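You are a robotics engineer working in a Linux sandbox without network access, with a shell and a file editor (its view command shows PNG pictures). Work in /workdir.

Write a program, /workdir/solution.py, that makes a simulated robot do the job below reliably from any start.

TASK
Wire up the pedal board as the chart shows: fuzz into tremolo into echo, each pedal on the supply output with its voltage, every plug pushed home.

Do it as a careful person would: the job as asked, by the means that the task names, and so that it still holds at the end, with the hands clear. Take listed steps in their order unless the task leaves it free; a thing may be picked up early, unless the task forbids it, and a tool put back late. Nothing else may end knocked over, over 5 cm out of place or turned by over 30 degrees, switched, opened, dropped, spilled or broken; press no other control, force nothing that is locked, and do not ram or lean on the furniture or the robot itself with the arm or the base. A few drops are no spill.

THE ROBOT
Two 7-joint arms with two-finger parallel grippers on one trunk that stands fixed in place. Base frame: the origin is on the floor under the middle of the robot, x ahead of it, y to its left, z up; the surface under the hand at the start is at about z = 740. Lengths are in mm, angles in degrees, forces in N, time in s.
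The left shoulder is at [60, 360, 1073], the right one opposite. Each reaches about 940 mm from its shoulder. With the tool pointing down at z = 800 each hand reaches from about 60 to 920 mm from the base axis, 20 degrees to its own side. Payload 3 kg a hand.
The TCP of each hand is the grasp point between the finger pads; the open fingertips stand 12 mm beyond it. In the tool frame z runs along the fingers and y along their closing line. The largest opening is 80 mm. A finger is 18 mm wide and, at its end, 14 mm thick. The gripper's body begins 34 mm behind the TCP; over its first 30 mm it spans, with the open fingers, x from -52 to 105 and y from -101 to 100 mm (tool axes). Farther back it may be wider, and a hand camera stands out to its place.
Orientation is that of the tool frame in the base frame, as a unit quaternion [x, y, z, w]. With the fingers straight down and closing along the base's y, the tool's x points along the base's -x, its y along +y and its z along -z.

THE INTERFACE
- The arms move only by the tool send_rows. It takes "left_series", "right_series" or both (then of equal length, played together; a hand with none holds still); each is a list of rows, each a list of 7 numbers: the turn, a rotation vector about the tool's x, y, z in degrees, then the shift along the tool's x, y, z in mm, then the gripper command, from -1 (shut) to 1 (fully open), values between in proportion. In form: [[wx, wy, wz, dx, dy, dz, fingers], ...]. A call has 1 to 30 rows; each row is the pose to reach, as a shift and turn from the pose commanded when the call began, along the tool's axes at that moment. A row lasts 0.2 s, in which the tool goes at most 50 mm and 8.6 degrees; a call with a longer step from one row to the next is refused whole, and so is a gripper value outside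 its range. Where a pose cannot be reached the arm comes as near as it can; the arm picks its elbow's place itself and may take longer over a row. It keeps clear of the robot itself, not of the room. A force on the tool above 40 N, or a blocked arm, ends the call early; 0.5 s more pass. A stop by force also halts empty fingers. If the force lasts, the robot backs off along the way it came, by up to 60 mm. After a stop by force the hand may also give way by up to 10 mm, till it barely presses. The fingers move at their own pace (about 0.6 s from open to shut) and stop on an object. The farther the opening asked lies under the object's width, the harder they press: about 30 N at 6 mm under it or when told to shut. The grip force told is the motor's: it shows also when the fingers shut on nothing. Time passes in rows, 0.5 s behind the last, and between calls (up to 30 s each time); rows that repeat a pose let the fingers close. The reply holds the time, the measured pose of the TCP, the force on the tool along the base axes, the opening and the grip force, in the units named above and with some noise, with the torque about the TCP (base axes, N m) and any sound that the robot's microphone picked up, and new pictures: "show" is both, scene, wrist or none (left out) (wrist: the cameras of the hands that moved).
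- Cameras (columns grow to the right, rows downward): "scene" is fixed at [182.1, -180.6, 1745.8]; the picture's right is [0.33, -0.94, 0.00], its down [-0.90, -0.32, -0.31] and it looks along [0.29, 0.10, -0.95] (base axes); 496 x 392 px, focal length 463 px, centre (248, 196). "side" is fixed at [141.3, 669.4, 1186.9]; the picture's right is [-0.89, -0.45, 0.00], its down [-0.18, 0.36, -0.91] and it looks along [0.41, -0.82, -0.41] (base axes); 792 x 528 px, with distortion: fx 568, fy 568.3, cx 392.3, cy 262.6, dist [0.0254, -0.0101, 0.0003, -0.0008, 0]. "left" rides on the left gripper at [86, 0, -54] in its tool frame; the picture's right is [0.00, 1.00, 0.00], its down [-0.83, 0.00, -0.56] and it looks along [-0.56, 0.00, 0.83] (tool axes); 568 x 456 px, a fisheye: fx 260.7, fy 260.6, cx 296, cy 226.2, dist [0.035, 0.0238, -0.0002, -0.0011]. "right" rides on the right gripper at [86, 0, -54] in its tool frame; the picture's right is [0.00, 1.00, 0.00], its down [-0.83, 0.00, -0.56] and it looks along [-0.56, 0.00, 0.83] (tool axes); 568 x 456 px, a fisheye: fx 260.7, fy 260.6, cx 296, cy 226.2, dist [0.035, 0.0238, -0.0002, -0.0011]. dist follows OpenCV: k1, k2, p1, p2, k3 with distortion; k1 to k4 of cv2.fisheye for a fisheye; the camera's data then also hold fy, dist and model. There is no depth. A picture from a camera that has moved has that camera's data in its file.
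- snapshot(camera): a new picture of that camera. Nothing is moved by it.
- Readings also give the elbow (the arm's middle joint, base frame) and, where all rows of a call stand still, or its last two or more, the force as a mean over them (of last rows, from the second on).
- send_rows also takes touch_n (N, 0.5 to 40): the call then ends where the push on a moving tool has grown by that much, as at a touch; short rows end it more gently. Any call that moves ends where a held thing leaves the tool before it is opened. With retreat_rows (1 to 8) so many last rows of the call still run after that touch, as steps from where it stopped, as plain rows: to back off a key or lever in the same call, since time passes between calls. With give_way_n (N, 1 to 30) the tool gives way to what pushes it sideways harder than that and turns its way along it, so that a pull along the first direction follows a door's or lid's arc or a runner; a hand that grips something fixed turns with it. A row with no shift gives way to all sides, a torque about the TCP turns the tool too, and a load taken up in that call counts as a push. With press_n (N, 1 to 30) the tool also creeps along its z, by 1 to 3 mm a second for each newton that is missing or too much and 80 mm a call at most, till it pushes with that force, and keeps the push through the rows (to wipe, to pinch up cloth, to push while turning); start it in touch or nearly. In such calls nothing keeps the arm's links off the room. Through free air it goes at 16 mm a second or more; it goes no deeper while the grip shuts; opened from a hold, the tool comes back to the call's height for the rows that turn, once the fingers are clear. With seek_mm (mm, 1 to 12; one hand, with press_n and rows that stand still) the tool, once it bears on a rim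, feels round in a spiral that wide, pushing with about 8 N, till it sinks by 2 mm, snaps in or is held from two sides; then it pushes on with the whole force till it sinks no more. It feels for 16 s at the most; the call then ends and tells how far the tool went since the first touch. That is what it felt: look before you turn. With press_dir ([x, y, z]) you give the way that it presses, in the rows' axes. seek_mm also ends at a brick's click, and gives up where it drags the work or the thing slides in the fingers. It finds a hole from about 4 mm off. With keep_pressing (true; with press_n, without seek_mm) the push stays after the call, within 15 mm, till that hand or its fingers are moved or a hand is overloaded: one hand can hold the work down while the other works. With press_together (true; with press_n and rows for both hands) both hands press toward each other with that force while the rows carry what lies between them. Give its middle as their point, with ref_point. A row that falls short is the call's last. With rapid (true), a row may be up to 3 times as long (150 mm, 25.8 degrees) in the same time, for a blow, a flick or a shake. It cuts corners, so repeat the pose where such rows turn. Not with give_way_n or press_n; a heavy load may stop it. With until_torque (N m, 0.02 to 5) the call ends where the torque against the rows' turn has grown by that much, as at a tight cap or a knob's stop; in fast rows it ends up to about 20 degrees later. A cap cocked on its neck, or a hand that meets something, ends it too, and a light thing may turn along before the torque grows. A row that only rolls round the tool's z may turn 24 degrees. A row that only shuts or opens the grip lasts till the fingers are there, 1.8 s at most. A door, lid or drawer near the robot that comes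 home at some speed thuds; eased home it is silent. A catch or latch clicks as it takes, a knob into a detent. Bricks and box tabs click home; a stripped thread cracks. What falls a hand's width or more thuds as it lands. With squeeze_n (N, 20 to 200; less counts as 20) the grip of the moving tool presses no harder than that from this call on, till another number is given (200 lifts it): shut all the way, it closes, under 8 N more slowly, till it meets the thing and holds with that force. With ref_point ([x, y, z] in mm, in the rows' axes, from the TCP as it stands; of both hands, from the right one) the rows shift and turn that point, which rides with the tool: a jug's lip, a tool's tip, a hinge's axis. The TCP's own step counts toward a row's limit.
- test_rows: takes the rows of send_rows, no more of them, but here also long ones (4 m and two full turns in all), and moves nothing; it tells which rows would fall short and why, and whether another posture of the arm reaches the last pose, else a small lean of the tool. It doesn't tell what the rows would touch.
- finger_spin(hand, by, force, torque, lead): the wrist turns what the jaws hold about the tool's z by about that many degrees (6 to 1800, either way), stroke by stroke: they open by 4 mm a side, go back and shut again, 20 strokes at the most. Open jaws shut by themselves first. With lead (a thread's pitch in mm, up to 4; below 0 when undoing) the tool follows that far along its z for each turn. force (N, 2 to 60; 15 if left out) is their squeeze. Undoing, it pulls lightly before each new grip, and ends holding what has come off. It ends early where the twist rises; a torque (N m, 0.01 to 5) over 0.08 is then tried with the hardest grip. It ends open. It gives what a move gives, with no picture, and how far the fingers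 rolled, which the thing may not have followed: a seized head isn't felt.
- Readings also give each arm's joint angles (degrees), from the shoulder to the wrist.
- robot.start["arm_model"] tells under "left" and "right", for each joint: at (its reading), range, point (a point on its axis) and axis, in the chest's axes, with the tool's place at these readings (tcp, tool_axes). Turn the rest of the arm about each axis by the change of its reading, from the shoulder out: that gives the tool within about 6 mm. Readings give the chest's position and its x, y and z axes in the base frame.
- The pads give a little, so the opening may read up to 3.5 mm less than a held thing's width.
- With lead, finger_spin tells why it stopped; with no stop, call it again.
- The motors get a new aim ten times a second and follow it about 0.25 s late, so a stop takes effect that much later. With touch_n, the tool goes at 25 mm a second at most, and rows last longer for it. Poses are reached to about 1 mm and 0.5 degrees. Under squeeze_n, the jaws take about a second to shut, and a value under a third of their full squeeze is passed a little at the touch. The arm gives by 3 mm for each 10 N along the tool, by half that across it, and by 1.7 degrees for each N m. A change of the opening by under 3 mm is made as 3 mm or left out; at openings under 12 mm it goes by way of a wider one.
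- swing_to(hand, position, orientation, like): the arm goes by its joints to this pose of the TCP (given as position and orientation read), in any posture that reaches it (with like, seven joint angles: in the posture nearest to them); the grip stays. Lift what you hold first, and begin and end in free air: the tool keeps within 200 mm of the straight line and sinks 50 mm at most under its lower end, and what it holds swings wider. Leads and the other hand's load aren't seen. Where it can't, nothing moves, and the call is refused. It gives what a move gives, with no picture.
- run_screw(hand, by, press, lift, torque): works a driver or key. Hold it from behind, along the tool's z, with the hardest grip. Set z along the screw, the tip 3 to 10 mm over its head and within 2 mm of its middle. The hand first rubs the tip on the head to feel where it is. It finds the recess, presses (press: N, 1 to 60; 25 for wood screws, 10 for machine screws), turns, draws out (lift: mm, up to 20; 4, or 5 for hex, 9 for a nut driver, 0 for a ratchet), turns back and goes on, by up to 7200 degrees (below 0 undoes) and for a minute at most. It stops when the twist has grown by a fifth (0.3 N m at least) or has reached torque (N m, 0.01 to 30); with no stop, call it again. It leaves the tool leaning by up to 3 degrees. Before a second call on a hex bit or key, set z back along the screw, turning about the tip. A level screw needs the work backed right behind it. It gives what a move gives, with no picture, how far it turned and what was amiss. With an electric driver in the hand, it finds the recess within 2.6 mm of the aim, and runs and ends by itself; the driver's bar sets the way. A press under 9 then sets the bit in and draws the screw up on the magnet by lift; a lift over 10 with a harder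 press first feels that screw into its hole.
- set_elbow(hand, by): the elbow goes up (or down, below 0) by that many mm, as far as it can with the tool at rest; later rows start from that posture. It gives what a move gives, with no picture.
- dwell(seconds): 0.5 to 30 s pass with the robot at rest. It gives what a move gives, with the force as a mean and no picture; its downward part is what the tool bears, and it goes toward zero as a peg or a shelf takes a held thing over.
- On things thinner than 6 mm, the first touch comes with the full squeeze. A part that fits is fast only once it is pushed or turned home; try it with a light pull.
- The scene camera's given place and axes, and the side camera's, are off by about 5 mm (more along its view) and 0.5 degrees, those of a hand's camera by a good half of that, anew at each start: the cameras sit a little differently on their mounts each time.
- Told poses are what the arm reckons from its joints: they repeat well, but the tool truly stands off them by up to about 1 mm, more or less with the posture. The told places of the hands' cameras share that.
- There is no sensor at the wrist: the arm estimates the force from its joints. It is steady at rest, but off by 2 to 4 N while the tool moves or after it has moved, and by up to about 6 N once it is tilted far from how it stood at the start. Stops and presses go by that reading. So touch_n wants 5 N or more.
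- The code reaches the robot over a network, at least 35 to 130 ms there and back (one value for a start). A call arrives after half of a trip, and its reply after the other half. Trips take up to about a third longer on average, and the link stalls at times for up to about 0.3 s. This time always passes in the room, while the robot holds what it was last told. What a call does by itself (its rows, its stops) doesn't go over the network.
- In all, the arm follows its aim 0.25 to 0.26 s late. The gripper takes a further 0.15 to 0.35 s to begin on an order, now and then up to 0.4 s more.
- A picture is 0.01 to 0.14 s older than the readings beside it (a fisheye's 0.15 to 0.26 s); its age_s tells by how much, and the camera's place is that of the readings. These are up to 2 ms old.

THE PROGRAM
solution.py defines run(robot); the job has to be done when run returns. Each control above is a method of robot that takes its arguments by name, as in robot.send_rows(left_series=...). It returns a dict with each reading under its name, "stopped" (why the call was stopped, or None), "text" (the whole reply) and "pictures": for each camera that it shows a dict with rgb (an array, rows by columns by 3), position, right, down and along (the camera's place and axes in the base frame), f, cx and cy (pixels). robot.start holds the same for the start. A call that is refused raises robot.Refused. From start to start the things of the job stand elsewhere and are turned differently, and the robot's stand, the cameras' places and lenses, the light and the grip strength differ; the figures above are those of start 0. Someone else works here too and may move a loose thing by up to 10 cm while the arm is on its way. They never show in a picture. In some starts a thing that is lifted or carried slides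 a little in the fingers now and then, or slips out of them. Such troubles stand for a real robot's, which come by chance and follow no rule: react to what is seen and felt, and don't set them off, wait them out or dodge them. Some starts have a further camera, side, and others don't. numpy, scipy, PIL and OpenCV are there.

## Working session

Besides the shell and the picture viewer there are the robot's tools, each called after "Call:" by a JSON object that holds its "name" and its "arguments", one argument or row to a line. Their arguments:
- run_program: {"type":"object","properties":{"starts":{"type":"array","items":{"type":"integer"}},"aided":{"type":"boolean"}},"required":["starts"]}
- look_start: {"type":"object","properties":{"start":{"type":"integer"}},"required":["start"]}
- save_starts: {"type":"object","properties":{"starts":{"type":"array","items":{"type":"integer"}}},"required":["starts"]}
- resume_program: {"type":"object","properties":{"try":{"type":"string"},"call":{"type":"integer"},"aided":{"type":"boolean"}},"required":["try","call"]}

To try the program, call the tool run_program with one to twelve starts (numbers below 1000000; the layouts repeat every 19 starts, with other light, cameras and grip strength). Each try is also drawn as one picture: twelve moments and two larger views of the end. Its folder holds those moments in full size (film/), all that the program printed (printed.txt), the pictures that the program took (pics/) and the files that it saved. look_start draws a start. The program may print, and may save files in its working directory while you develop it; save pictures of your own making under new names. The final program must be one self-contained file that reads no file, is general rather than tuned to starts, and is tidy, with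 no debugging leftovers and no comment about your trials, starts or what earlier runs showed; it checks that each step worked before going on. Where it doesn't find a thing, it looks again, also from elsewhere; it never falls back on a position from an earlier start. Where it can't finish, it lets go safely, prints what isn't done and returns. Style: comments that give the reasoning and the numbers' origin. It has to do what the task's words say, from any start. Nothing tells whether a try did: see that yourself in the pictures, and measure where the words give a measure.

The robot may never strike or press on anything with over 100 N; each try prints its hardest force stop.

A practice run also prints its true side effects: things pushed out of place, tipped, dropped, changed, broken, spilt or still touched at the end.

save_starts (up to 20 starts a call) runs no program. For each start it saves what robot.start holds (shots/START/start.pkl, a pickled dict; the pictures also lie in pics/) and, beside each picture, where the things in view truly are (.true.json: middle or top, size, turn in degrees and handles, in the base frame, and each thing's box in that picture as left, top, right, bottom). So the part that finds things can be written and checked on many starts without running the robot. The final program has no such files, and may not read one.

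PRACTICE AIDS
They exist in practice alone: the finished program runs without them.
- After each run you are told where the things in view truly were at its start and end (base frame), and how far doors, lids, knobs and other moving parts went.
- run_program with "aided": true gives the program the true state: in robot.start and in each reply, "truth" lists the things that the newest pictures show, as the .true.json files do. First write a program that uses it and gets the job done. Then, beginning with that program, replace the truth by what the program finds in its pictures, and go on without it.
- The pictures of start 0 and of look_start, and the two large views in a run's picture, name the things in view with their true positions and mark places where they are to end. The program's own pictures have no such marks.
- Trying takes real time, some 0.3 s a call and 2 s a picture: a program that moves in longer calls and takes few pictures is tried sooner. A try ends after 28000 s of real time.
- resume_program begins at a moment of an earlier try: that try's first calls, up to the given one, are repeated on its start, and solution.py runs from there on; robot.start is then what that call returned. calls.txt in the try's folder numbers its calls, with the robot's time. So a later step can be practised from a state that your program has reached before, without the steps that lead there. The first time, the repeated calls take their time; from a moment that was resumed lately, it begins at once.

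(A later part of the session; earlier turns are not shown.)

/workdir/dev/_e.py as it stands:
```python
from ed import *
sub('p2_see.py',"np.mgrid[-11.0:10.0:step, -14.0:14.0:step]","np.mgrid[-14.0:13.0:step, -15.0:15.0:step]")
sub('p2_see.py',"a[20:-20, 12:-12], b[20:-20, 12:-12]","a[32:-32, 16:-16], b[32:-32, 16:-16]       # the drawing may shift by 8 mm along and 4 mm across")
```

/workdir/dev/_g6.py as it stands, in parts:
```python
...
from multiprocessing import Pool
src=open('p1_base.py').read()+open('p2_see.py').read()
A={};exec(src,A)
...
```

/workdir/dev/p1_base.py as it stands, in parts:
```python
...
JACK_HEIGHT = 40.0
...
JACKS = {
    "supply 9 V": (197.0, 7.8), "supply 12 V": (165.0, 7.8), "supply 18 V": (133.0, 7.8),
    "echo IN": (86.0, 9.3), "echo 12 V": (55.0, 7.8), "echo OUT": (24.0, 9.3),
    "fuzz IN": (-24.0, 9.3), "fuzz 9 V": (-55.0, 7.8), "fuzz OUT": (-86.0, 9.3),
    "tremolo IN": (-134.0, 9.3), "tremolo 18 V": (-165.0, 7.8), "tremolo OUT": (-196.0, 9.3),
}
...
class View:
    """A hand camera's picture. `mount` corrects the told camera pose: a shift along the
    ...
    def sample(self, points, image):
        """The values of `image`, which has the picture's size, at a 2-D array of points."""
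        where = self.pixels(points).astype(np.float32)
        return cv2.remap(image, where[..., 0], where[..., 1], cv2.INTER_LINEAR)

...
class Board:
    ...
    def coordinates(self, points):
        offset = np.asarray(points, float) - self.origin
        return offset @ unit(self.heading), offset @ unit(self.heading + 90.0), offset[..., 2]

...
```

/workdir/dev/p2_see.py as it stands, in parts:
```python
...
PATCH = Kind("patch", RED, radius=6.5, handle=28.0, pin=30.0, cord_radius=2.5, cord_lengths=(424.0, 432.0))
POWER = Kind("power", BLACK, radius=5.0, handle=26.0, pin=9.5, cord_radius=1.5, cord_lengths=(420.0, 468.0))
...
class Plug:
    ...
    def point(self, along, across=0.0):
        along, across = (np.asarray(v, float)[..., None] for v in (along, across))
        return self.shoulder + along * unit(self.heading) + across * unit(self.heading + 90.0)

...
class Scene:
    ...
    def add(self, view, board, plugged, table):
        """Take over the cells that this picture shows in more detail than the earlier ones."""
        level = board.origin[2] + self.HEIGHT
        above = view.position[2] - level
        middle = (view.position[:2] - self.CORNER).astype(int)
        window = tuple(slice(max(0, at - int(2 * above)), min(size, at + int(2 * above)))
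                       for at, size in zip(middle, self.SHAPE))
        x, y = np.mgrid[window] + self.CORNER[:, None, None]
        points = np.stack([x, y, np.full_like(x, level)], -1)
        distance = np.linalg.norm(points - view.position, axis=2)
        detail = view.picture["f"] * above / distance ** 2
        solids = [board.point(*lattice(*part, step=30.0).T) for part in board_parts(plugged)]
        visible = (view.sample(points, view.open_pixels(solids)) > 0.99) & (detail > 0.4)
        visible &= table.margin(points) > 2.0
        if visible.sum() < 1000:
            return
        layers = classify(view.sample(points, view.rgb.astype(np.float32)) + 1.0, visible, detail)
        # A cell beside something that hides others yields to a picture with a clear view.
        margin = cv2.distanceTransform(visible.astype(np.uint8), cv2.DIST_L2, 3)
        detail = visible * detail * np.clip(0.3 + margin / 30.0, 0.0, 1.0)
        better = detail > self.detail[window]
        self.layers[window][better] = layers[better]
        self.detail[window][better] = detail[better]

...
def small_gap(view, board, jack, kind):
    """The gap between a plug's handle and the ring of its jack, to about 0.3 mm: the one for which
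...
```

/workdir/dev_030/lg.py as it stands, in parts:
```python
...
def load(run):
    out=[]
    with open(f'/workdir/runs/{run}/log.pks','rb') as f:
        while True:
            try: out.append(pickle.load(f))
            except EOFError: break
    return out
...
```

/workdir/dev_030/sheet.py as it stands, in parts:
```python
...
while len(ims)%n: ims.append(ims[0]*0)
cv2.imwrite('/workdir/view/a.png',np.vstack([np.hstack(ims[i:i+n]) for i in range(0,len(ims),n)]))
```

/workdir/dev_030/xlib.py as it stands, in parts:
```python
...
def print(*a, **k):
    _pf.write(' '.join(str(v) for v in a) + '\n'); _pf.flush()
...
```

View /workdir/runs/034_start1016/film.png

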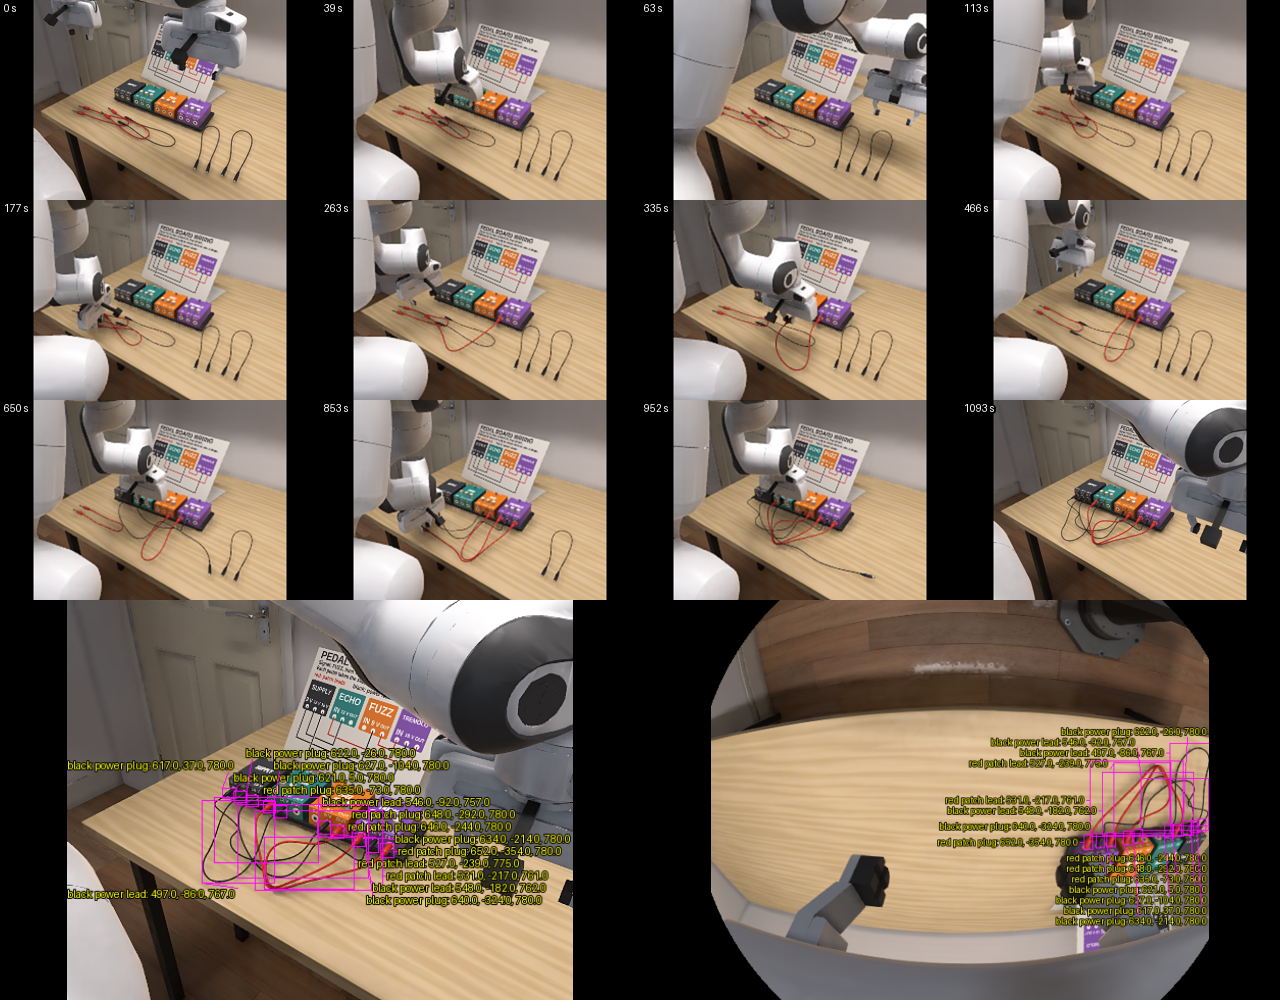

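```bash
cd /workdir/dev; cat > _g7.py <<'EOF'
import pickle,sys,time,json,glob,collections,numpy as np,cv2
from scipy.optimize import least_squares
exec(open('p1_base.py').read()+open('p2_see.py').read())
E='''1012: 670 -38 604 -120 605 -168 601 52 607 -230 589 131 591 20 588 163 593 -89 590 99 596 -200
1013: 615 -5 542 -131 544 -83 540 -193 552 89 545 168 540 58 546 200 536 -52 544 136 531 -162
1014: 678 -56 611 -137 611 -185 609 35 611 -247 599 114 599 4 598 145 600 -106 599 82 601 -216
1015: 612 -79 547 -161 547 -209 545 11 548 -271 533 89 535 -20 533 122 536 -130 538 -240 534 57
1016: 708 -160 646 -244 648 -292 635 -73 652 -354 621 5 627 -104 617 37 634 -214 622 -26 640 -324
1017: 732 -18 652 61 698 -217 688 -156 680 -108 629 137 647 29 623 169 665 -79 634 105 683 -188
1018: 636 -70 571 -152 573 -200 566 19 575 -262 554 98 557 -12 553 130 560 -122 555 66 564 -232
1019: 577 -78 501 7 528 -274 517 -165 522 -212 481 116 504 -135 514 -244 487 52 494 -25 484 84
1020: 613 -108 540 -184 537 -232 551 -13 533 -294 548 99 532 -152 539 -43 546 67 525 -262 544 35
1021: 714 57 649 -26 651 -74 645 146 652 -135 631 257 638 5 632 225 635 115 633 193 641 -105
1022: 716 4 654 98 640 -184 646 -74 643 -122 647 177 642 67 649 209 637 -42 632 -152 646 145
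1023: 635 87 556 -36 561 12 577 183 550 -97 574 263 564 154 577 295 553 44 543 -65 571 231'''
order=sorted([j for j in JACKS if j not in('fuzz IN','echo OUT')],key=lambda j:JACKS[j][0])
def picture(f):
    p=json.load(open(f)); p=p.get('camera',p); p['rgb']=cv2.imread(f[:-4]+'png')[...,::-1].copy(); return p
rows=[]
for l in E.split('\n'):
    s,r=l.split(':'); v=np.array(r.split(),float).reshape(11,2); c0,v=v[0],v[1:]
    names=[order[k] for k in np.argsort(np.argsort(v[:,1]))]
    P=np.array([[-3.4 if i<4 else -13.8,JACKS[n][0]] for i,n in enumerate(names)])
    def f(p): c,s=np.cos(p[2]),np.sin(p[2]); return ((v-p[:2])@np.array([[c,-s],[s,c]])-P).ravel()
    R=least_squares(f,[*v.mean(0),0]); B=Board(np.r_[R.x[:2],740.],np.degrees(R.x[2])); res=dict(zip(names,R.fun[::2]))
    last={}; n=0
    for fn in sorted(glob.glob(f'/workdir/runs/034_start{s}/pics/*t.json'),key=lambda f:int(f.split('/')[-1].split('_')[0])):
        p=json.load(open(fn)); p=p.get('camera',p); a,b,z=B.coordinates(p['position'])
        if -110<a<-40 and abs(z-190)<5:
            n+=1; j=min(order,key=lambda j:abs(JACKS[j][0]-b))
            if abs(JACKS[j][0]-b)<7: last[j]=fn
    G={j:small_gap(View(picture(last[j]),np.zeros(6)),B,j,POWER if 'V' in j else PATCH) if j in last else 'x' for j in order}
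    print(s,'middle',np.round(np.subtract(B.coordinates(np.r_[c0,740.])[:2],(63,-4)),0),'heading %.1f'%B.heading,'close-ups',n,[g if g in(None,'x') else float(g) for g in G.values()])
    if s=='1016':
        print({j:round(float(res[j]),1) for j in order})
        for j in order:
            w=View(picture(last[j]),np.zeros(6)); a,b=np.mgrid[-35:10:.125,14:-14:-.125]
            rows.append(w.sample(B.point(a,JACKS[j][0]+b,JACK_HEIGHT),w.rgb)[::-1,:,::-1])
cv2.imwrite('/workdir/view/a.png',np.vstack([np.hstack(rows[:5]),np.hstack(rows[5:])]))
EOF
python3 _g7.py
```

```text
1012 middle [ 1. -1.] heading 1.2 close-ups 10 [0.25, 0.25, 0.5, 0.5, 0.5, 0.25, 0.25, 0.25, 0.25, 0.0]
1013 middle [ 1. -1.] heading -2.5 close-ups 12 [0.0, 0.0, 0.5, 0.25, 0.5, 0.0, 0.25, 0.25, 0.0, 0.25]
1014 middle [ 2. -1.] heading 0.4 close-ups 10 [0.25, 0.25, 0.25, 0.25, 0.25, 0.25, 0.5, 0.25, 0.25, 0.25]
1015 middle [-0. -1.] heading 0.7 close-ups 10 [0.25, 0.0, 0.25, 0.25, 0.25, 0.25, 0.25, 0.25, 0.25, 0.0]
1016 middle [ 1. -2.] heading 3.5 close-ups 10 [0.0, 0.0, 0.25, 0.0, 0.25, -0.25, 0.0, 0.0, 0.0, 0.75]
{'tremolo OUT': -0.3, 'tremolo 18 V': -0.1, 'tremolo IN': -0.5, 'fuzz OUT': 0.4, 'fuzz 9 V': 0.6, 'echo 12 V': 0.3, 'echo IN': -0.2, 'supply 18 V': 0.0, 'supply 12 V': 0.9, 'supply 9 V': -1.1}
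1017 middle [-0. -1.] heading 9.5 close-ups 15 [-0.25, 0.0, 0.0, None, 0.25, None, 0.25, 0.25, 0.0, 0.0]
1018 middle [ 0. -1.] heading 1.7 close-ups 10 [0.25, 0.0, 0.0, 0.25, 0.5, 0.0, 0.25, 0.25, 0.0, 0.0]
1019 middle [ 1. -1.] heading 5.3 close-ups 10 [0.0, 0.25, 0.25, 0.5, 0.5, 0.5, 0.25, 0.25, 0.25, 0.25]
1020 middle [ 1. -1.] heading -3.7 close-ups 10 [0.25, 0.25, 0.25, 0.0, 0.25, 0.25, 0.25, 0.25, 0.0, 0.0]
1021 middle [ 1. -1.] heading 1.6 close-ups 10 [0.0, 0.0, 0.0, 0.25, 0.0, 0.0, 0.25, 0.25, 0.0, 0.0]
1022 middle [ 0. -1.] heading -2.8 close-ups 10 [0.0, 0.25, 0.25, 0.5, 0.25, 0.25, 0.75, 0.5, 0.25, 0.25]
1023 middle [ 1. -0.] heading -5.4 close-ups 10 [0.25, 0.25, 0.0, 0.25, 0.25, 0.0, 0.25, 0.25, 0.0, 0.25]
```

View /workdir/view/a.png

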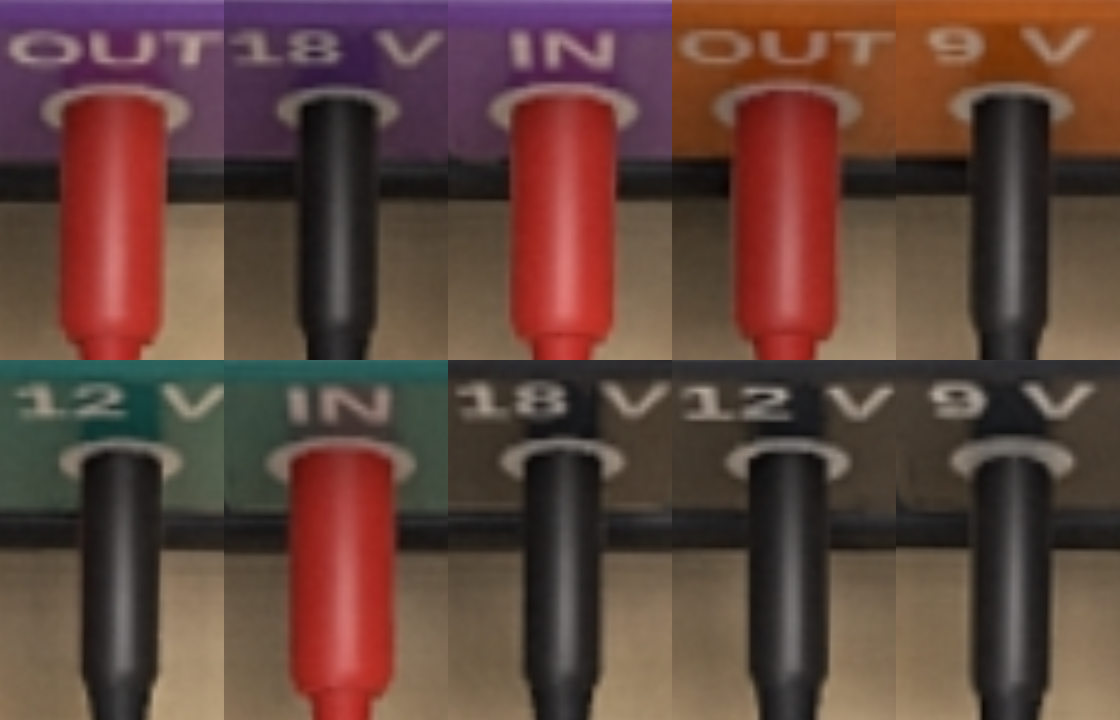

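Call:
{"name": "run_program", "arguments": {
  "starts": [1024,1025,1026,1027,1028,1029,1030,1031,1032,1033,1034,1035]
}}

```text
start 1024: the program ran to its end; ended at 1012 s after 327 calls; force stops 0; side effects: none; picture: runs/035_start1024/film.png
truly, at the start (base frame, mm): red patch lead middle [516.0, -119.0, 744.0]; red patch plug middle [478.0, 8.0, 746.0], turned -175.0 degrees; red patch plug middle [491.0, 19.0, 747.0], turned -169.0 degrees; red patch lead middle [423.0, 21.0, 744.0]; red patch plug middle [439.0, 158.0, 746.0], turned 168.0 degrees; red patch plug middle [478.0, 149.0, 746.0], turned 168.0 degrees; black power lead middle [512.0, -458.0, 742.0]; black power plug middle [373.0, -466.0, 745.0], turned -99.0 degrees; black power plug middle [379.0, -427.0, 745.0], turned -99.0 degrees; black power lead middle [611.0, -358.0, 742.0]; black power plug middle [486.0, -390.0, 745.0], turned -87.0 degrees; black power plug middle [484.0, -350.0, 745.0], turned -87.0 degrees; black power lead middle [625.0, -83.0, 742.0]; black power plug middle [539.0, 25.0, 745.0], turned -149.0 degrees; black power plug middle [573.0, 45.0, 745.0], turned -149.0 degrees; pedal board middle [698.0, -59.0, 780.0], turned -94.0 degrees
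truly, at the end (base frame, mm): red patch lead middle [565.0, -116.0, 768.0]; red patch plug middle [639.0, 37.0, 780.0], turned -95.0 degrees; red patch plug middle [617.0, -244.0, 780.0], turned 86.0 degrees; red patch lead middle [489.0, -143.0, 759.0]; red patch plug middle [625.0, -134.0, 780.0], turned 84.0 degrees; red patch plug middle [621.0, -182.0, 780.0], turned 83.0 degrees; black power lead middle [508.0, 38.0, 763.0]; black power plug middle [635.0, 117.0, 780.0], turned -94.0 degrees; black power plug middle [626.0, 7.0, 780.0], turned 85.0 degrees; black power lead middle [545.0, 29.0, 755.0]; black power plug middle [637.0, 149.0, 780.0], turned -94.0 degrees; black power plug middle [617.0, -103.0, 780.0], turned 86.0 degrees; black power lead middle [540.0, -66.0, 769.0]; black power plug middle [609.0, -213.0, 780.0], turned 91.0 degrees; black power plug middle [632.0, 85.0, 780.0], turned 84.0 degrees
All five leads are plugged in and home.

start 1025: the program ran to its end; ended at 1027 s after 340 calls; force stops 0; side effects: none; picture: runs/035_start1025/film.png
truly, at the start (base frame, mm): red patch lead middle [372.0, 24.0, 746.0]; red patch plug middle [351.0, 160.0, 746.0], turned -179.0 degrees; red patch plug middle [391.0, 161.0, 746.0], turned 180.0 degrees; red patch lead middle [273.0, -16.0, 744.0]; red patch plug middle [261.0, 122.0, 746.0], turned 175.0 degrees; red patch plug middle [303.0, 119.0, 747.0], turned 171.0 degrees; black power lead middle [422.0, -449.0, 742.0]; black power plug middle [284.0, -433.0, 745.0], turned -107.0 degrees; black power plug middle [296.0, -395.0, 745.0], turned -107.0 degrees; black power lead middle [416.0, -368.0, 742.0]; black power plug middle [288.0, -353.0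, 745.0], turned -108.0 degrees; black power plug middle [300.0, -315.0, 745.0], turned -108.0 degrees; black power lead middle [374.0, -70.0, 742.0]; black power plug middle [371.0, 69.0, 745.0], turned 171.0 degrees; black power plug middle [410.0, 62.0, 745.0], turned 171.0 degrees; pedal board middle [568.0, 81.0, 780.0], turned -92.0 degrees
truly, at the end (base frame, mm): red patch lead middle [372.0, -60.0, 768.0]; red patch plug middle [498.0, 2.0, 780.0], turned -92.0 degrees; red patch plug middle [496.0, -45.0, 780.0], turned 87.0 degrees; red patch lead middle [385.0, 37.0, 763.0]; red patch plug middle [505.0, 174.0, 780.0], turned 88.0 degrees; red patch plug middle [493.0, -107.0, 780.0], turned 87.0 degrees; black power lead middle [394.0, 151.0, 775.0]; black power plug middle [498.0, 254.0, 780.0], turned 87.0 degrees; black power plug middle [493.0, 144.0, 780.0], turned 88.0 degrees; black power lead middle [417.0, 134.0, 764.0]; black power plug middle [499.0, 286.0, 780.0], turned 88.0 degrees; black power plug middle [489.0, 34.0, 780.0], turned 86.0 degrees; black power lead middle [411.0, 71.0, 764.0]; black power plug middle [484.0, -76.0, 780.0], turned 88.0 degrees; black power plug middle [496.0, 222.0, 780.0], turned 86.0 degrees
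All five leads are plugged in and home.

start 1026: the program ran to its end; ended at 1089 s after 356 calls; force stops 0; side effects: none; picture: runs/035_start1026/film.png
truly, at the start (base frame, mm): red patch lead middle [476.0, 98.0, 743.0]; red patch plug middle [442.0, 233.0, 746.0], turned -175.0 degrees; red patch plug middle [482.0, 237.0, 746.0], turned -175.0 degrees; red patch lead middle [364.0, 89.0, 744.0]; red patch plug middle [332.0, 224.0, 746.0], turned -176.0 degrees; red patch plug middle [373.0, 226.0, 747.0], turned 180.0 degrees; black power lead middle [540.0, -428.0, 742.0]; black power plug middle [402.0, -443.0, 745.0], turned -96.0 degrees; black power plug middle [406.0, -403.0, 745.0], turned -96.0 degrees; black power lead middle [462.0, -304.0, 742.0]; black power plug middle [347.0, -363.0, 745.0], turned -74.0 degrees; black power plug middle [336.0, -325.0, 745.0], turned -74.0 degrees; black power lead middle [481.0, -11.0, 744.0]; black power plug middle [459.0, 125.0, 745.0], turned 177.0 degrees; black power plug middle [508.0, 126.0, 745.0], turned 177.0 degrees; pedal board middle [612.0, -6.0, 780.0], turned -86.0 degrees
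truly, at the end (base frame, mm): red patch lead middle [460.0, -51.0, 765.0]; red patch plug middle [559.0, -199.0, 780.0], turned 93.0 degrees; red patch plug middle [545.0, 82.0, 780.0], turned 92.0 degrees; red patch lead middle [421.0, -129.0, 760.0]; red patch plug middle [554.0, -90.0, 780.0], turned 92.0 degrees; red patch plug middle [556.0, -138.0, 780.0], turned 92.0 degrees; black power lead middle [412.0, 89.0, 763.0]; black power plug middle [531.0, 160.0, 780.0], turned 94.0 degrees; black power plug middle [536.0, 51.0, 780.0], turned 93.0 degrees; black power lead middle [463.0, 52.0, 758.0]; black power plug middle [529.0, 193.0, 780.0], turned -87.0 degrees; black power plug middle [542.0, -59.0, 780.0], turned 90.0 degrees; black power lead middle [426.0, -28.0, 759.0]; black power plug middle [532.0, 129.0, 780.0], turned 91.0 degrees; black power plug middle [547.0, -169.0, 780.0], turned 92.0 degrees
All five leads are plugged in and home.

start 1027: the program ran to its end; ended at 1021 s after 340 calls; force stops 0; side effects: none; picture: runs/035_start1027/film.png
truly, at the start (base frame, mm): red patch lead middle [524.0, -144.0, 744.0]; red patch plug middle [500.0, -7.0, 746.0], turned -180.0 degrees; red patch plug middle [541.0, -7.0, 747.0], turned 176.0 degrees; red patch lead middle [428.0, -108.0, 744.0]; red patch plug middle [426.0, 30.0, 746.0], turned 171.0 degrees; red patch plug middle [468.0, 24.0, 747.0], turned 167.0 degrees; black power lead middle [632.0, -567.0, 743.0]; black power plug middle [496.0, -594.0, 745.0], turned -91.0 degrees; black power plug middle [497.0, -554.0, 745.0], turned -87.0 degrees; black power lead middle [568.0, -550.0, 743.0]; black power plug middle [448.0, -501.0, 745.0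], turned -123.0 degrees; black power plug middle [470.0, -468.0, 745.0], turned -123.0 degrees; black power lead middle [647.0, -176.0, 742.0]; black power plug middle [577.0, -56.0, 745.0], turned -158.0 degrees; black power plug middle [614.0, -41.0, 745.0], turned -158.0 degrees; pedal board middle [733.0, -139.0, 780.0], turned -96.0 degrees
truly, at the end (base frame, mm): red patch lead middle [520.0, -224.0, 771.0]; red patch plug middle [657.0, -212.0, 780.0], turned -96.0 degrees; red patch plug middle [652.0, -260.0, 780.0], turned 83.0 degrees; red patch lead middle [547.0, -168.0, 761.0]; red patch plug middle [675.0, -41.0, 780.0], turned 84.0 degrees; red patch plug middle [646.0, -321.0, 780.0], turned 83.0 degrees; black power lead middle [589.0, -34.0, 761.0]; black power plug middle [662.0, -71.0, 780.0], turned 84.0 degrees; black power plug middle [673.0, 39.0, 780.0], turned 86.0 degrees; black power lead middle [582.0, -75.0, 767.0]; black power plug middle [677.0, 71.0, 780.0], turned -96.0 degrees; black power plug middle [650.0, -180.0, 780.0], turned 86.0 degrees; black power lead middle [616.0, -149.0, 768.0]; black power plug middle [670.0, 7.0, 780.0], turned 83.0 degrees; black power plug middle [639.0, -290.0, 780.0], turned 85.0 degrees
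All five leads are plugged in and home.

start 1028: the program ran to its end; ended at 938 s after 305 calls; force stops 0; side effects: none; picture: runs/035_start1028/film.png
truly, at the start (base frame, mm): red patch lead middle [521.0, -94.0, 744.0]; red patch plug middle [498.0, 43.0, 746.0], turned -180.0 degrees; red patch plug middle [540.0, 43.0, 746.0], turned 180.0 degrees; red patch lead middle [392.0, -82.0, 738.0]; red patch plug middle [416.0, 51.0, 746.0], turned 167.0 degrees; red patch plug middle [456.0, 42.0, 746.0], turned 167.0 degrees; black power lead middle [723.0, -479.0, 742.0]; black power plug middle [592.0, -526.0, 745.0], turned -82.0 degrees; black power plug middle [587.0, -486.0, 745.0], turned -82.0 degrees; black power lead middle [615.0, -366.0, 742.0]; black power plug middle [505.0, -435.0, 745.0], turned -69.0 degrees; black power plug middle [491.0, -397.0, 745.0], turned -69.0 degrees; black power lead middle [552.0, -112.0, 743.0]; black power plug middle [576.0, 25.0, 745.0], turned 159.0 degrees; black power plug middle [613.0, 11.0, 745.0], turned 159.0 degrees
truly, at the end (base frame, mm): red patch lead middle [577.0, -175.0, 761.0]; red patch plug middle [684.0, -182.0, 780.0], turned -82.0 degrees; red patch plug middle [691.0, -229.0, 780.0], turned 97.0 degrees; red patch lead middle [566.0, -162.0, 763.0]; red patch plug middle [660.0, -11.0, 780.0], turned 98.0 degrees; red patch plug middle [699.0, -290.0, 780.0], turned 96.0 degrees; black power lead middle [528.0, -17.0, 765.0]; black power plug middle [639.0, 66.0, 780.0], turned 99.0 degrees; black power plug middle [654.0, -43.0, 780.0], turned 98.0 degrees; black power lead middle [545.0, -45.0, 759.0]; black power plug middle [635.0, 97.0, 780.0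], turned 98.0 degrees; black power plug middle [670.0, -152.0, 780.0], turned 97.0 degrees; black power lead middle [574.0, -131.0, 760.0]; black power plug middle [644.0, 34.0, 780.0], turned 97.0 degrees; black power plug middle [685.0, -261.0, 780.0], turned 100.0 degrees
All five leads are plugged in and home.

start 1029: the program ran to its end; ended at 1211 s after 389 calls; force stops 0; side effects: none; picture: runs/035_start1029/film.png
truly, at the start (base frame, mm): red patch lead middle [474.0, -44.0, 744.0]; red patch plug middle [450.0, 93.0, 746.0], turned -180.0 degrees; red patch plug middle [492.0, 93.0, 747.0], turned 175.0 degrees; red patch lead middle [369.0, -125.0, 744.0]; red patch plug middle [369.0, 14.0, 746.0], turned 170.0 degrees; red patch plug middle [411.0, 7.0, 747.0], turned 166.0 degrees; black power lead middle [688.0, -446.0, 742.0]; black power plug middle [549.0, -457.0, 745.0], turned -98.0 degrees; black power plug middle [555.0, -419.0, 745.0], turned 83.0 degrees; black power lead middle [530.0, -380.0, 742.0]; black power plug middle [401.0, -396.0, 745.0], turned -96.0 degrees; black power plug middle [405.0, -357.0, 745.0], turned -96.0 degrees; black power lead middle [592.0, -13.0, 742.0]; black power plug middle [527.0, 109.0, 745.0], turned -160.0 degrees; black power plug middle [565.0, 123.0, 745.0], turned -160.0 degrees; pedal board middle [695.0, 23.0, 780.0], turned -95.0 degrees
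truly, at the end (base frame, mm): red patch lead middle [523.0, -17.0, 762.0]; red patch plug middle [636.0, 119.0, 780.0], turned 85.0 degrees; red patch plug middle [613.0, -161.0, 780.0], turned 85.0 degrees; red patch lead middle [504.0, -70.0, 764.0]; red patch plug middle [622.0, -52.0, 780.0], turned 85.0 degrees; red patch plug middle [618.0, -100.0, 780.0], turned 85.0 degrees; black power lead middle [508.0, 110.0, 756.0]; black power plug middle [614.0, -20.0, 780.0], turned 85.0 degrees; black power plug middle [634.0, 231.0, 780.0], turned 85.0 degrees; black power lead middle [513.0, 127.0, 763.0]; black power plug middle [632.0, 199.0, 780.0], turned -94.0 degrees; black power plug middle [623.0, 89.0, 780.0], turned 85.0 degrees; black power lead middle [548.0, 11.0, 757.0]; black power plug middle [605.0, -130.0, 780.0], turned -96.0 degrees; black power plug middle [629.0, 167.0, 780.0], turned -96.0 degrees
All five leads are plugged in and home.

start 1030: the program ran to its end; ended at 1123 s after 363 calls; force stops 0; side effects: none; picture: runs/035_start1030/film.png
truly, at the start (base frame, mm): red patch lead middle [405.0, -2.0, 745.0]; red patch plug middle [417.0, 137.0, 746.0], turned 166.0 degrees; red patch plug middle [458.0, 126.0, 747.0], turned 161.0 degrees; red patch lead middle [385.0, -146.0, 744.0]; red patch plug middle [322.0, -24.0, 746.0], turned -163.0 degrees; red patch plug middle [356.0, -11.0, 747.0], turned -161.0 degrees; black power lead middle [480.0, -555.0, 742.0]; black power plug middle [345.0, -524.0, 745.0], turned -115.0 degrees; black power plug middle [362.0, -488.0, 745.0], turned -115.0 degrees; black power lead middle [494.0, -401.0, 742.0]; black power plug middle [368.0, -432.0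, 745.0], turned -88.0 degrees; black power plug middle [367.0, -392.0, 745.0], turned -88.0 degrees; black power lead middle [535.0, -128.0, 747.0]; black power plug middle [471.0, -5.0, 745.0], turned -163.0 degrees; black power plug middle [510.0, 7.0, 745.0], turned -163.0 degrees; pedal board middle [632.0, -35.0, 780.0], turned -84.0 degrees
truly, at the end (base frame, mm): red patch lead middle [449.0, -134.0, 757.0]; red patch plug middle [575.0, -123.0, 780.0], turned 96.0 degrees; red patch plug middle [581.0, -171.0, 780.0], turned 96.0 degrees; red patch lead middle [469.0, -113.0, 766.0]; red patch plug middle [556.0, 47.0, 780.0], turned 97.0 degrees; red patch plug middle [588.0, -232.0, 780.0], turned 96.0 degrees; black power lead middle [426.0, 25.0, 759.0]; black power plug middle [537.0, 125.0, 780.0], turned -82.0 degrees; black power plug middle [549.0, 16.0, 780.0], turned 96.0 degrees; black power lead middle [461.0, 27.0, 764.0]; black power plug middle [533.0, 157.0, 780.0], turned 97.0 degrees; black power plug middle [562.0, -93.0, 780.0], turned 96.0 degrees; black power lead middle [489.0, -70.0, 765.0]; black power plug middle [574.0, -203.0, 780.0], turned 96.0 degrees; black power plug middle [540.0, 93.0, 780.0], turned 97.0 degrees
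All five leads are plugged in and home.

start 1031: the program ran to its end; ended at 1028 s after 328 calls; force stops 0; side effects: none; picture: runs/035_start1031/film.png
truly, at the start (base frame, mm): red patch lead middle [470.0, -44.0, 745.0]; red patch plug middle [450.0, 93.0, 746.0], turned 180.0 degrees; red patch plug middle [491.0, 93.0, 747.0], turned 177.0 degrees; red patch lead middle [441.0, 55.0, 744.0]; red patch plug middle [404.0, 189.0, 746.0], turned -174.0 degrees; red patch plug middle [446.0, 193.0, 746.0], turned -174.0 degrees; black power lead middle [636.0, -412.0, 743.0]; black power plug middle [513.0, -475.0, 745.0], turned -73.0 degrees; black power plug middle [501.0, -437.0, 745.0], turned -73.0 degrees; black power lead middle [631.0, -342.0, 742.0]; black power plug middle [515.0, -399.0, 745.0], turned -75.0 degrees; black power plug middle [505.0, -360.0, 745.0], turned -75.0 degrees; black power lead middle [614.0, 64.0, 742.0]; black power plug middle [534.0, 176.0, 745.0], turned -153.0 degrees; black power plug middle [570.0, 194.0, 745.0], turned -153.0 degrees; pedal board middle [670.0, -38.0, 780.0], turned -89.0 degrees
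truly, at the end (base frame, mm): red patch lead middle [472.0, -158.0, 757.0]; red patch plug middle [605.0, -120.0, 780.0], turned 89.0 degrees; red patch plug middle [606.0, -168.0, 780.0], turned 90.0 degrees; red patch lead middle [492.0, -94.0, 762.0]; red patch plug middle [602.0, 52.0, 780.0], turned 90.0 degrees; red patch plug middle [607.0, -230.0, 780.0], turned 91.0 degrees; black power lead middle [469.0, 51.0, 760.0]; black power plug middle [590.0, 130.0, 780.0], turned 93.0 degrees; black power plug middle [592.0, 20.0, 779.0], turned 86.0 degrees; black power lead middle [514.0, 39.0, 769.0]; black power plug middle [589.0, 163.0, 780.0], turned 91.0 degrees; black power plug middle [594.0, -89.0, 780.0], turned 90.0 degrees; black power lead middle [524.0, -43.0, 766.0]; black power plug middle [591.0, 99.0, 780.0], turned 92.0 degrees; black power plug middle [596.0, -200.0, 780.0], turned 94.0 degrees
All five leads are plugged in and home.

start 1032: the program ran to its end; ended at 2001 s after 631 calls; force stops 0; side effects: none; picture: runs/035_start1032/film.png
truly, at the start (base frame, mm): red patch lead middle [402.0, 67.0, 746.0]; red patch plug middle [451.0, 196.0, 746.0], turned 148.0 degrees; red patch plug middle [485.0, 176.0, 746.0], turned 148.0 degrees; red patch lead middle [437.0, 21.0, 747.0]; red patch plug middle [337.0, 116.0, 746.0], turned -145.0 degrees; red patch plug middle [368.0, 141.0, 746.0], turned -146.0 degrees; black power lead middle [509.0, -373.0, 743.0]; black power plug middle [411.0, -471.0, 745.0], turned -54.0 degrees; black power plug middle [388.0, -439.0, 745.0], turned -54.0 degrees; black power lead middle [569.0, -332.0, 744.0]; black power plug middle [449.0, -378.0, 745.0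], turned -76.0 degrees; black power plug middle [441.0, -339.0, 745.0], turned -79.0 degrees; black power lead middle [506.0, -134.0, 742.0]; black power plug middle [464.0, -3.0, 745.0], turned -168.0 degrees; black power plug middle [503.0, 5.0, 745.0], turned -168.0 degrees; pedal board middle [615.0, -5.0, 780.0], turned -92.0 degrees
truly, at the end (base frame, mm): red patch lead middle [445.0, -46.0, 773.0]; red patch plug middle [544.0, -132.0, 780.0], turned -93.0 degrees; red patch plug middle [546.0, -84.0, 780.0], turned -92.0 degrees; red patch lead middle [468.0, -31.0, 767.0]; red patch plug middle [542.0, -194.0, 780.0], turned -93.0 degrees; red patch plug middle [552.0, 88.0, 780.0], turned -93.0 degrees; black power lead middle [470.0, 25.0, 775.0]; black power plug middle [545.0, 198.0, 779.0], turned -97.0 degrees; black power plug middle [537.0, -53.0, 780.0], turned -94.0 degrees; black power lead middle [463.0, -5.0, 764.0]; black power plug middle [543.0, 135.0, 780.0], turned 86.0 degrees; black power plug middle [532.0, -161.0, 780.0], turned 84.0 degrees; black power lead middle [432.0, 121.0, 757.0]; black power plug middle [541.0, 57.0, 780.0], turned 88.0 degrees; black power plug middle [545.0, 167.0, 780.0], turned 88.0 degrees
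All five leads are plugged in and home.

start 1033: the program ran to its end; ended at 1106 s after 357 calls; force stops 0; side effects: none; picture: runs/035_start1033/film.png
truly, at the start (base frame, mm): red patch lead middle [561.0, 32.0, 743.0]; red patch plug middle [486.0, 148.0, 746.0], turned -156.0 degrees; red patch plug middle [523.0, 164.0, 746.0], turned -156.0 degrees; red patch lead middle [442.0, -123.0, 744.0]; red patch plug middle [371.0, -4.0, 746.0], turned -158.0 degrees; red patch plug middle [408.0, 11.0, 746.0], turned -158.0 degrees; black power lead middle [551.0, -511.0, 742.0]; black power plug middle [415.0, -540.0, 745.0], turned -88.0 degrees; black power plug middle [414.0, -500.0, 745.0], turned -88.0 degrees; black power lead middle [557.0, -429.0, 742.0]; black power plug middle [428.0, -435.0, 745.0], turned -99.0 degrees; black power plug middle [434.0, -395.0, 745.0], turned -99.0 degrees; black power lead middle [505.0, -204.0, 744.0]; black power plug middle [521.0, -67.0, 745.0], turned 163.0 degrees; black power plug middle [559.0, -79.0, 745.0], turned 163.0 degrees; pedal board middle [678.0, -56.0, 780.0], turned -90.0 degrees
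truly, at the end (base frame, mm): red patch lead middle [535.0, -125.0, 759.0]; red patch plug middle [611.0, -137.0, 780.0], turned 90.0 degrees; red patch plug middle [611.0, -185.0, 780.0], turned 90.0 degrees; red patch lead middle [533.0, -115.0, 763.0]; red patch plug middle [609.0, 35.0, 780.0], turned 90.0 degrees; red patch plug middle [611.0, -247.0, 780.0], turned 90.0 degrees; black power lead middle [484.0, 28.0, 762.0]; black power plug middle [599.0, 114.0, 780.0], turned 94.0 degrees; black power plug middle [599.0, 4.0, 780.0], turned 90.0 degrees; black power lead middle [518.0, 24.0, 758.0]; black power plug middle [598.0, 146.0, 780.0], turned 93.0 degrees; black power plug middle [600.0, -106.0, 780.0], turned 90.0 degrees; black power lead middle [542.0, -82.0, 767.0]; black power plug middle [599.0, 82.0, 780.0], turned -89.0 degrees; black power plug middle [601.0, -216.0, 780.0], turned 91.0 degrees
All five leads are plugged in and home.

start 1034: the program ran to its end; ended at 1007 s after 331 calls; force stops 0; side effects: none; picture: runs/035_start1034/film.png
truly, at the start (base frame, mm): red patch lead middle [423.0, -94.0, 746.0]; red patch plug middle [400.0, 43.0, 746.0], turned -180.0 degrees; red patch plug middle [440.0, 43.0, 746.0], turned 178.0 degrees; red patch lead middle [346.0, -83.0, 744.0]; red patch plug middle [318.0, 53.0, 746.0], turned -178.0 degrees; red patch plug middle [359.0, 55.0, 747.0], turned 179.0 degrees; black power lead middle [606.0, -478.0, 742.0]; black power plug middle [475.0, -525.0, 745.0], turned -82.0 degrees; black power plug middle [469.0, -486.0, 745.0], turned -82.0 degrees; black power lead middle [491.0, -403.0, 742.0]; black power plug middle [372.0, -452.0, 745.0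], turned -79.0 degrees; black power plug middle [364.0, -413.0, 745.0], turned -79.0 degrees; black power lead middle [488.0, -192.0, 742.0]; black power plug middle [452.0, -57.0, 745.0], turned -177.0 degrees; black power plug middle [492.0, -55.0, 745.0], turned -177.0 degrees; pedal board middle [612.0, -79.0, 780.0], turned -89.0 degrees
truly, at the end (base frame, mm): red patch lead middle [412.0, -186.0, 773.0]; red patch plug middle [547.0, -161.0, 780.0], turned -89.0 degrees; red patch plug middle [548.0, -209.0, 780.0], turned 90.0 degrees; red patch lead middle [432.0, -134.0, 761.0]; red patch plug middle [544.0, 11.0, 780.0], turned 91.0 degrees; red patch plug middle [549.0, -271.0, 780.0], turned 90.0 degrees; black power lead middle [420.0, -6.0, 765.0]; black power plug middle [533.0, 90.0, 780.0], turned 91.0 degrees; black power plug middle [535.0, -20.0, 780.0], turned 91.0 degrees; black power lead middle [448.0, -3.0, 757.0]; black power plug middle [532.0, 122.0, 780.0], turned -88.0 degrees; black power plug middle [536.0, -130.0, 780.0], turned 91.0 degrees; black power lead middle [458.0, -95.0, 763.0]; black power plug middle [538.0, -240.0, 780.0], turned 91.0 degrees; black power plug middle [533.0, 58.0, 780.0], turned 90.0 degrees
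All five leads are plugged in and home.

start 1035: the program ran to its end; ended at 1046 s after 346 calls; force stops 0; side effects: none; picture: runs/035_start1035/film.png
truly, at the start (base frame, mm): red patch lead middle [523.0, -135.0, 747.0]; red patch plug middle [520.0, 1.0, 747.0], turned 168.0 degrees; red patch plug middle [560.0, 0.0, 746.0], turned 170.0 degrees; red patch lead middle [513.0, -18.0, 743.0]; red patch plug middle [467.0, 113.0, 746.0], turned -169.0 degrees; red patch plug middle [506.0, 121.0, 746.0], turned -169.0 degrees; black power lead middle [664.0, -536.0, 742.0]; black power plug middle [530.0, -572.0, 745.0], turned -87.0 degrees; black power plug middle [528.0, -532.0, 745.0], turned -87.0 degrees; black power lead middle [630.0, -431.0, 743.0]; black power plug middle [512.0, -484.0, 745.0], turned -76.0 degrees; black power plug middle [502.0, -445.0, 745.0], turned -77.0 degrees; black power lead middle [541.0, -228.0, 743.0]; black power plug middle [521.0, -90.0, 746.0], turned -169.0 degrees; black power plug middle [560.0, -92.0, 745.0], turned 178.0 degrees; pedal board middle [708.0, -160.0, 780.0], turned -86.0 degrees
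truly, at the end (base frame, mm): red patch lead middle [513.0, -283.0, 760.0]; red patch plug middle [645.0, -245.0, 780.0], turned 93.0 degrees; red patch plug middle [648.0, -293.0, 780.0], turned 93.0 degrees; red patch lead middle [530.0, -221.0, 764.0]; red patch plug middle [635.0, -73.0, 780.0], turned 89.0 degrees; red patch plug middle [652.0, -355.0, 780.0], turned 92.0 degrees; black power lead middle [520.0, -104.0, 769.0]; black power plug middle [620.0, 5.0, 780.0], turned 93.0 degrees; black power plug middle [626.0, -105.0, 780.0], turned 93.0 degrees; black power lead middle [545.0, -96.0, 755.0]; black power plug middle [618.0, 37.0, 780.0], turned -86.0 degrees; black power plug middle [633.0, -215.0, 780.0], turned 92.0 degrees; black power lead middle [535.0, -179.0, 761.0]; black power plug middle [622.0, -27.0, 780.0], turned 92.0 degrees; black power plug middle [640.0, -324.0, 780.0], turned 96.0 degrees
All five leads are plugged in and home.
```

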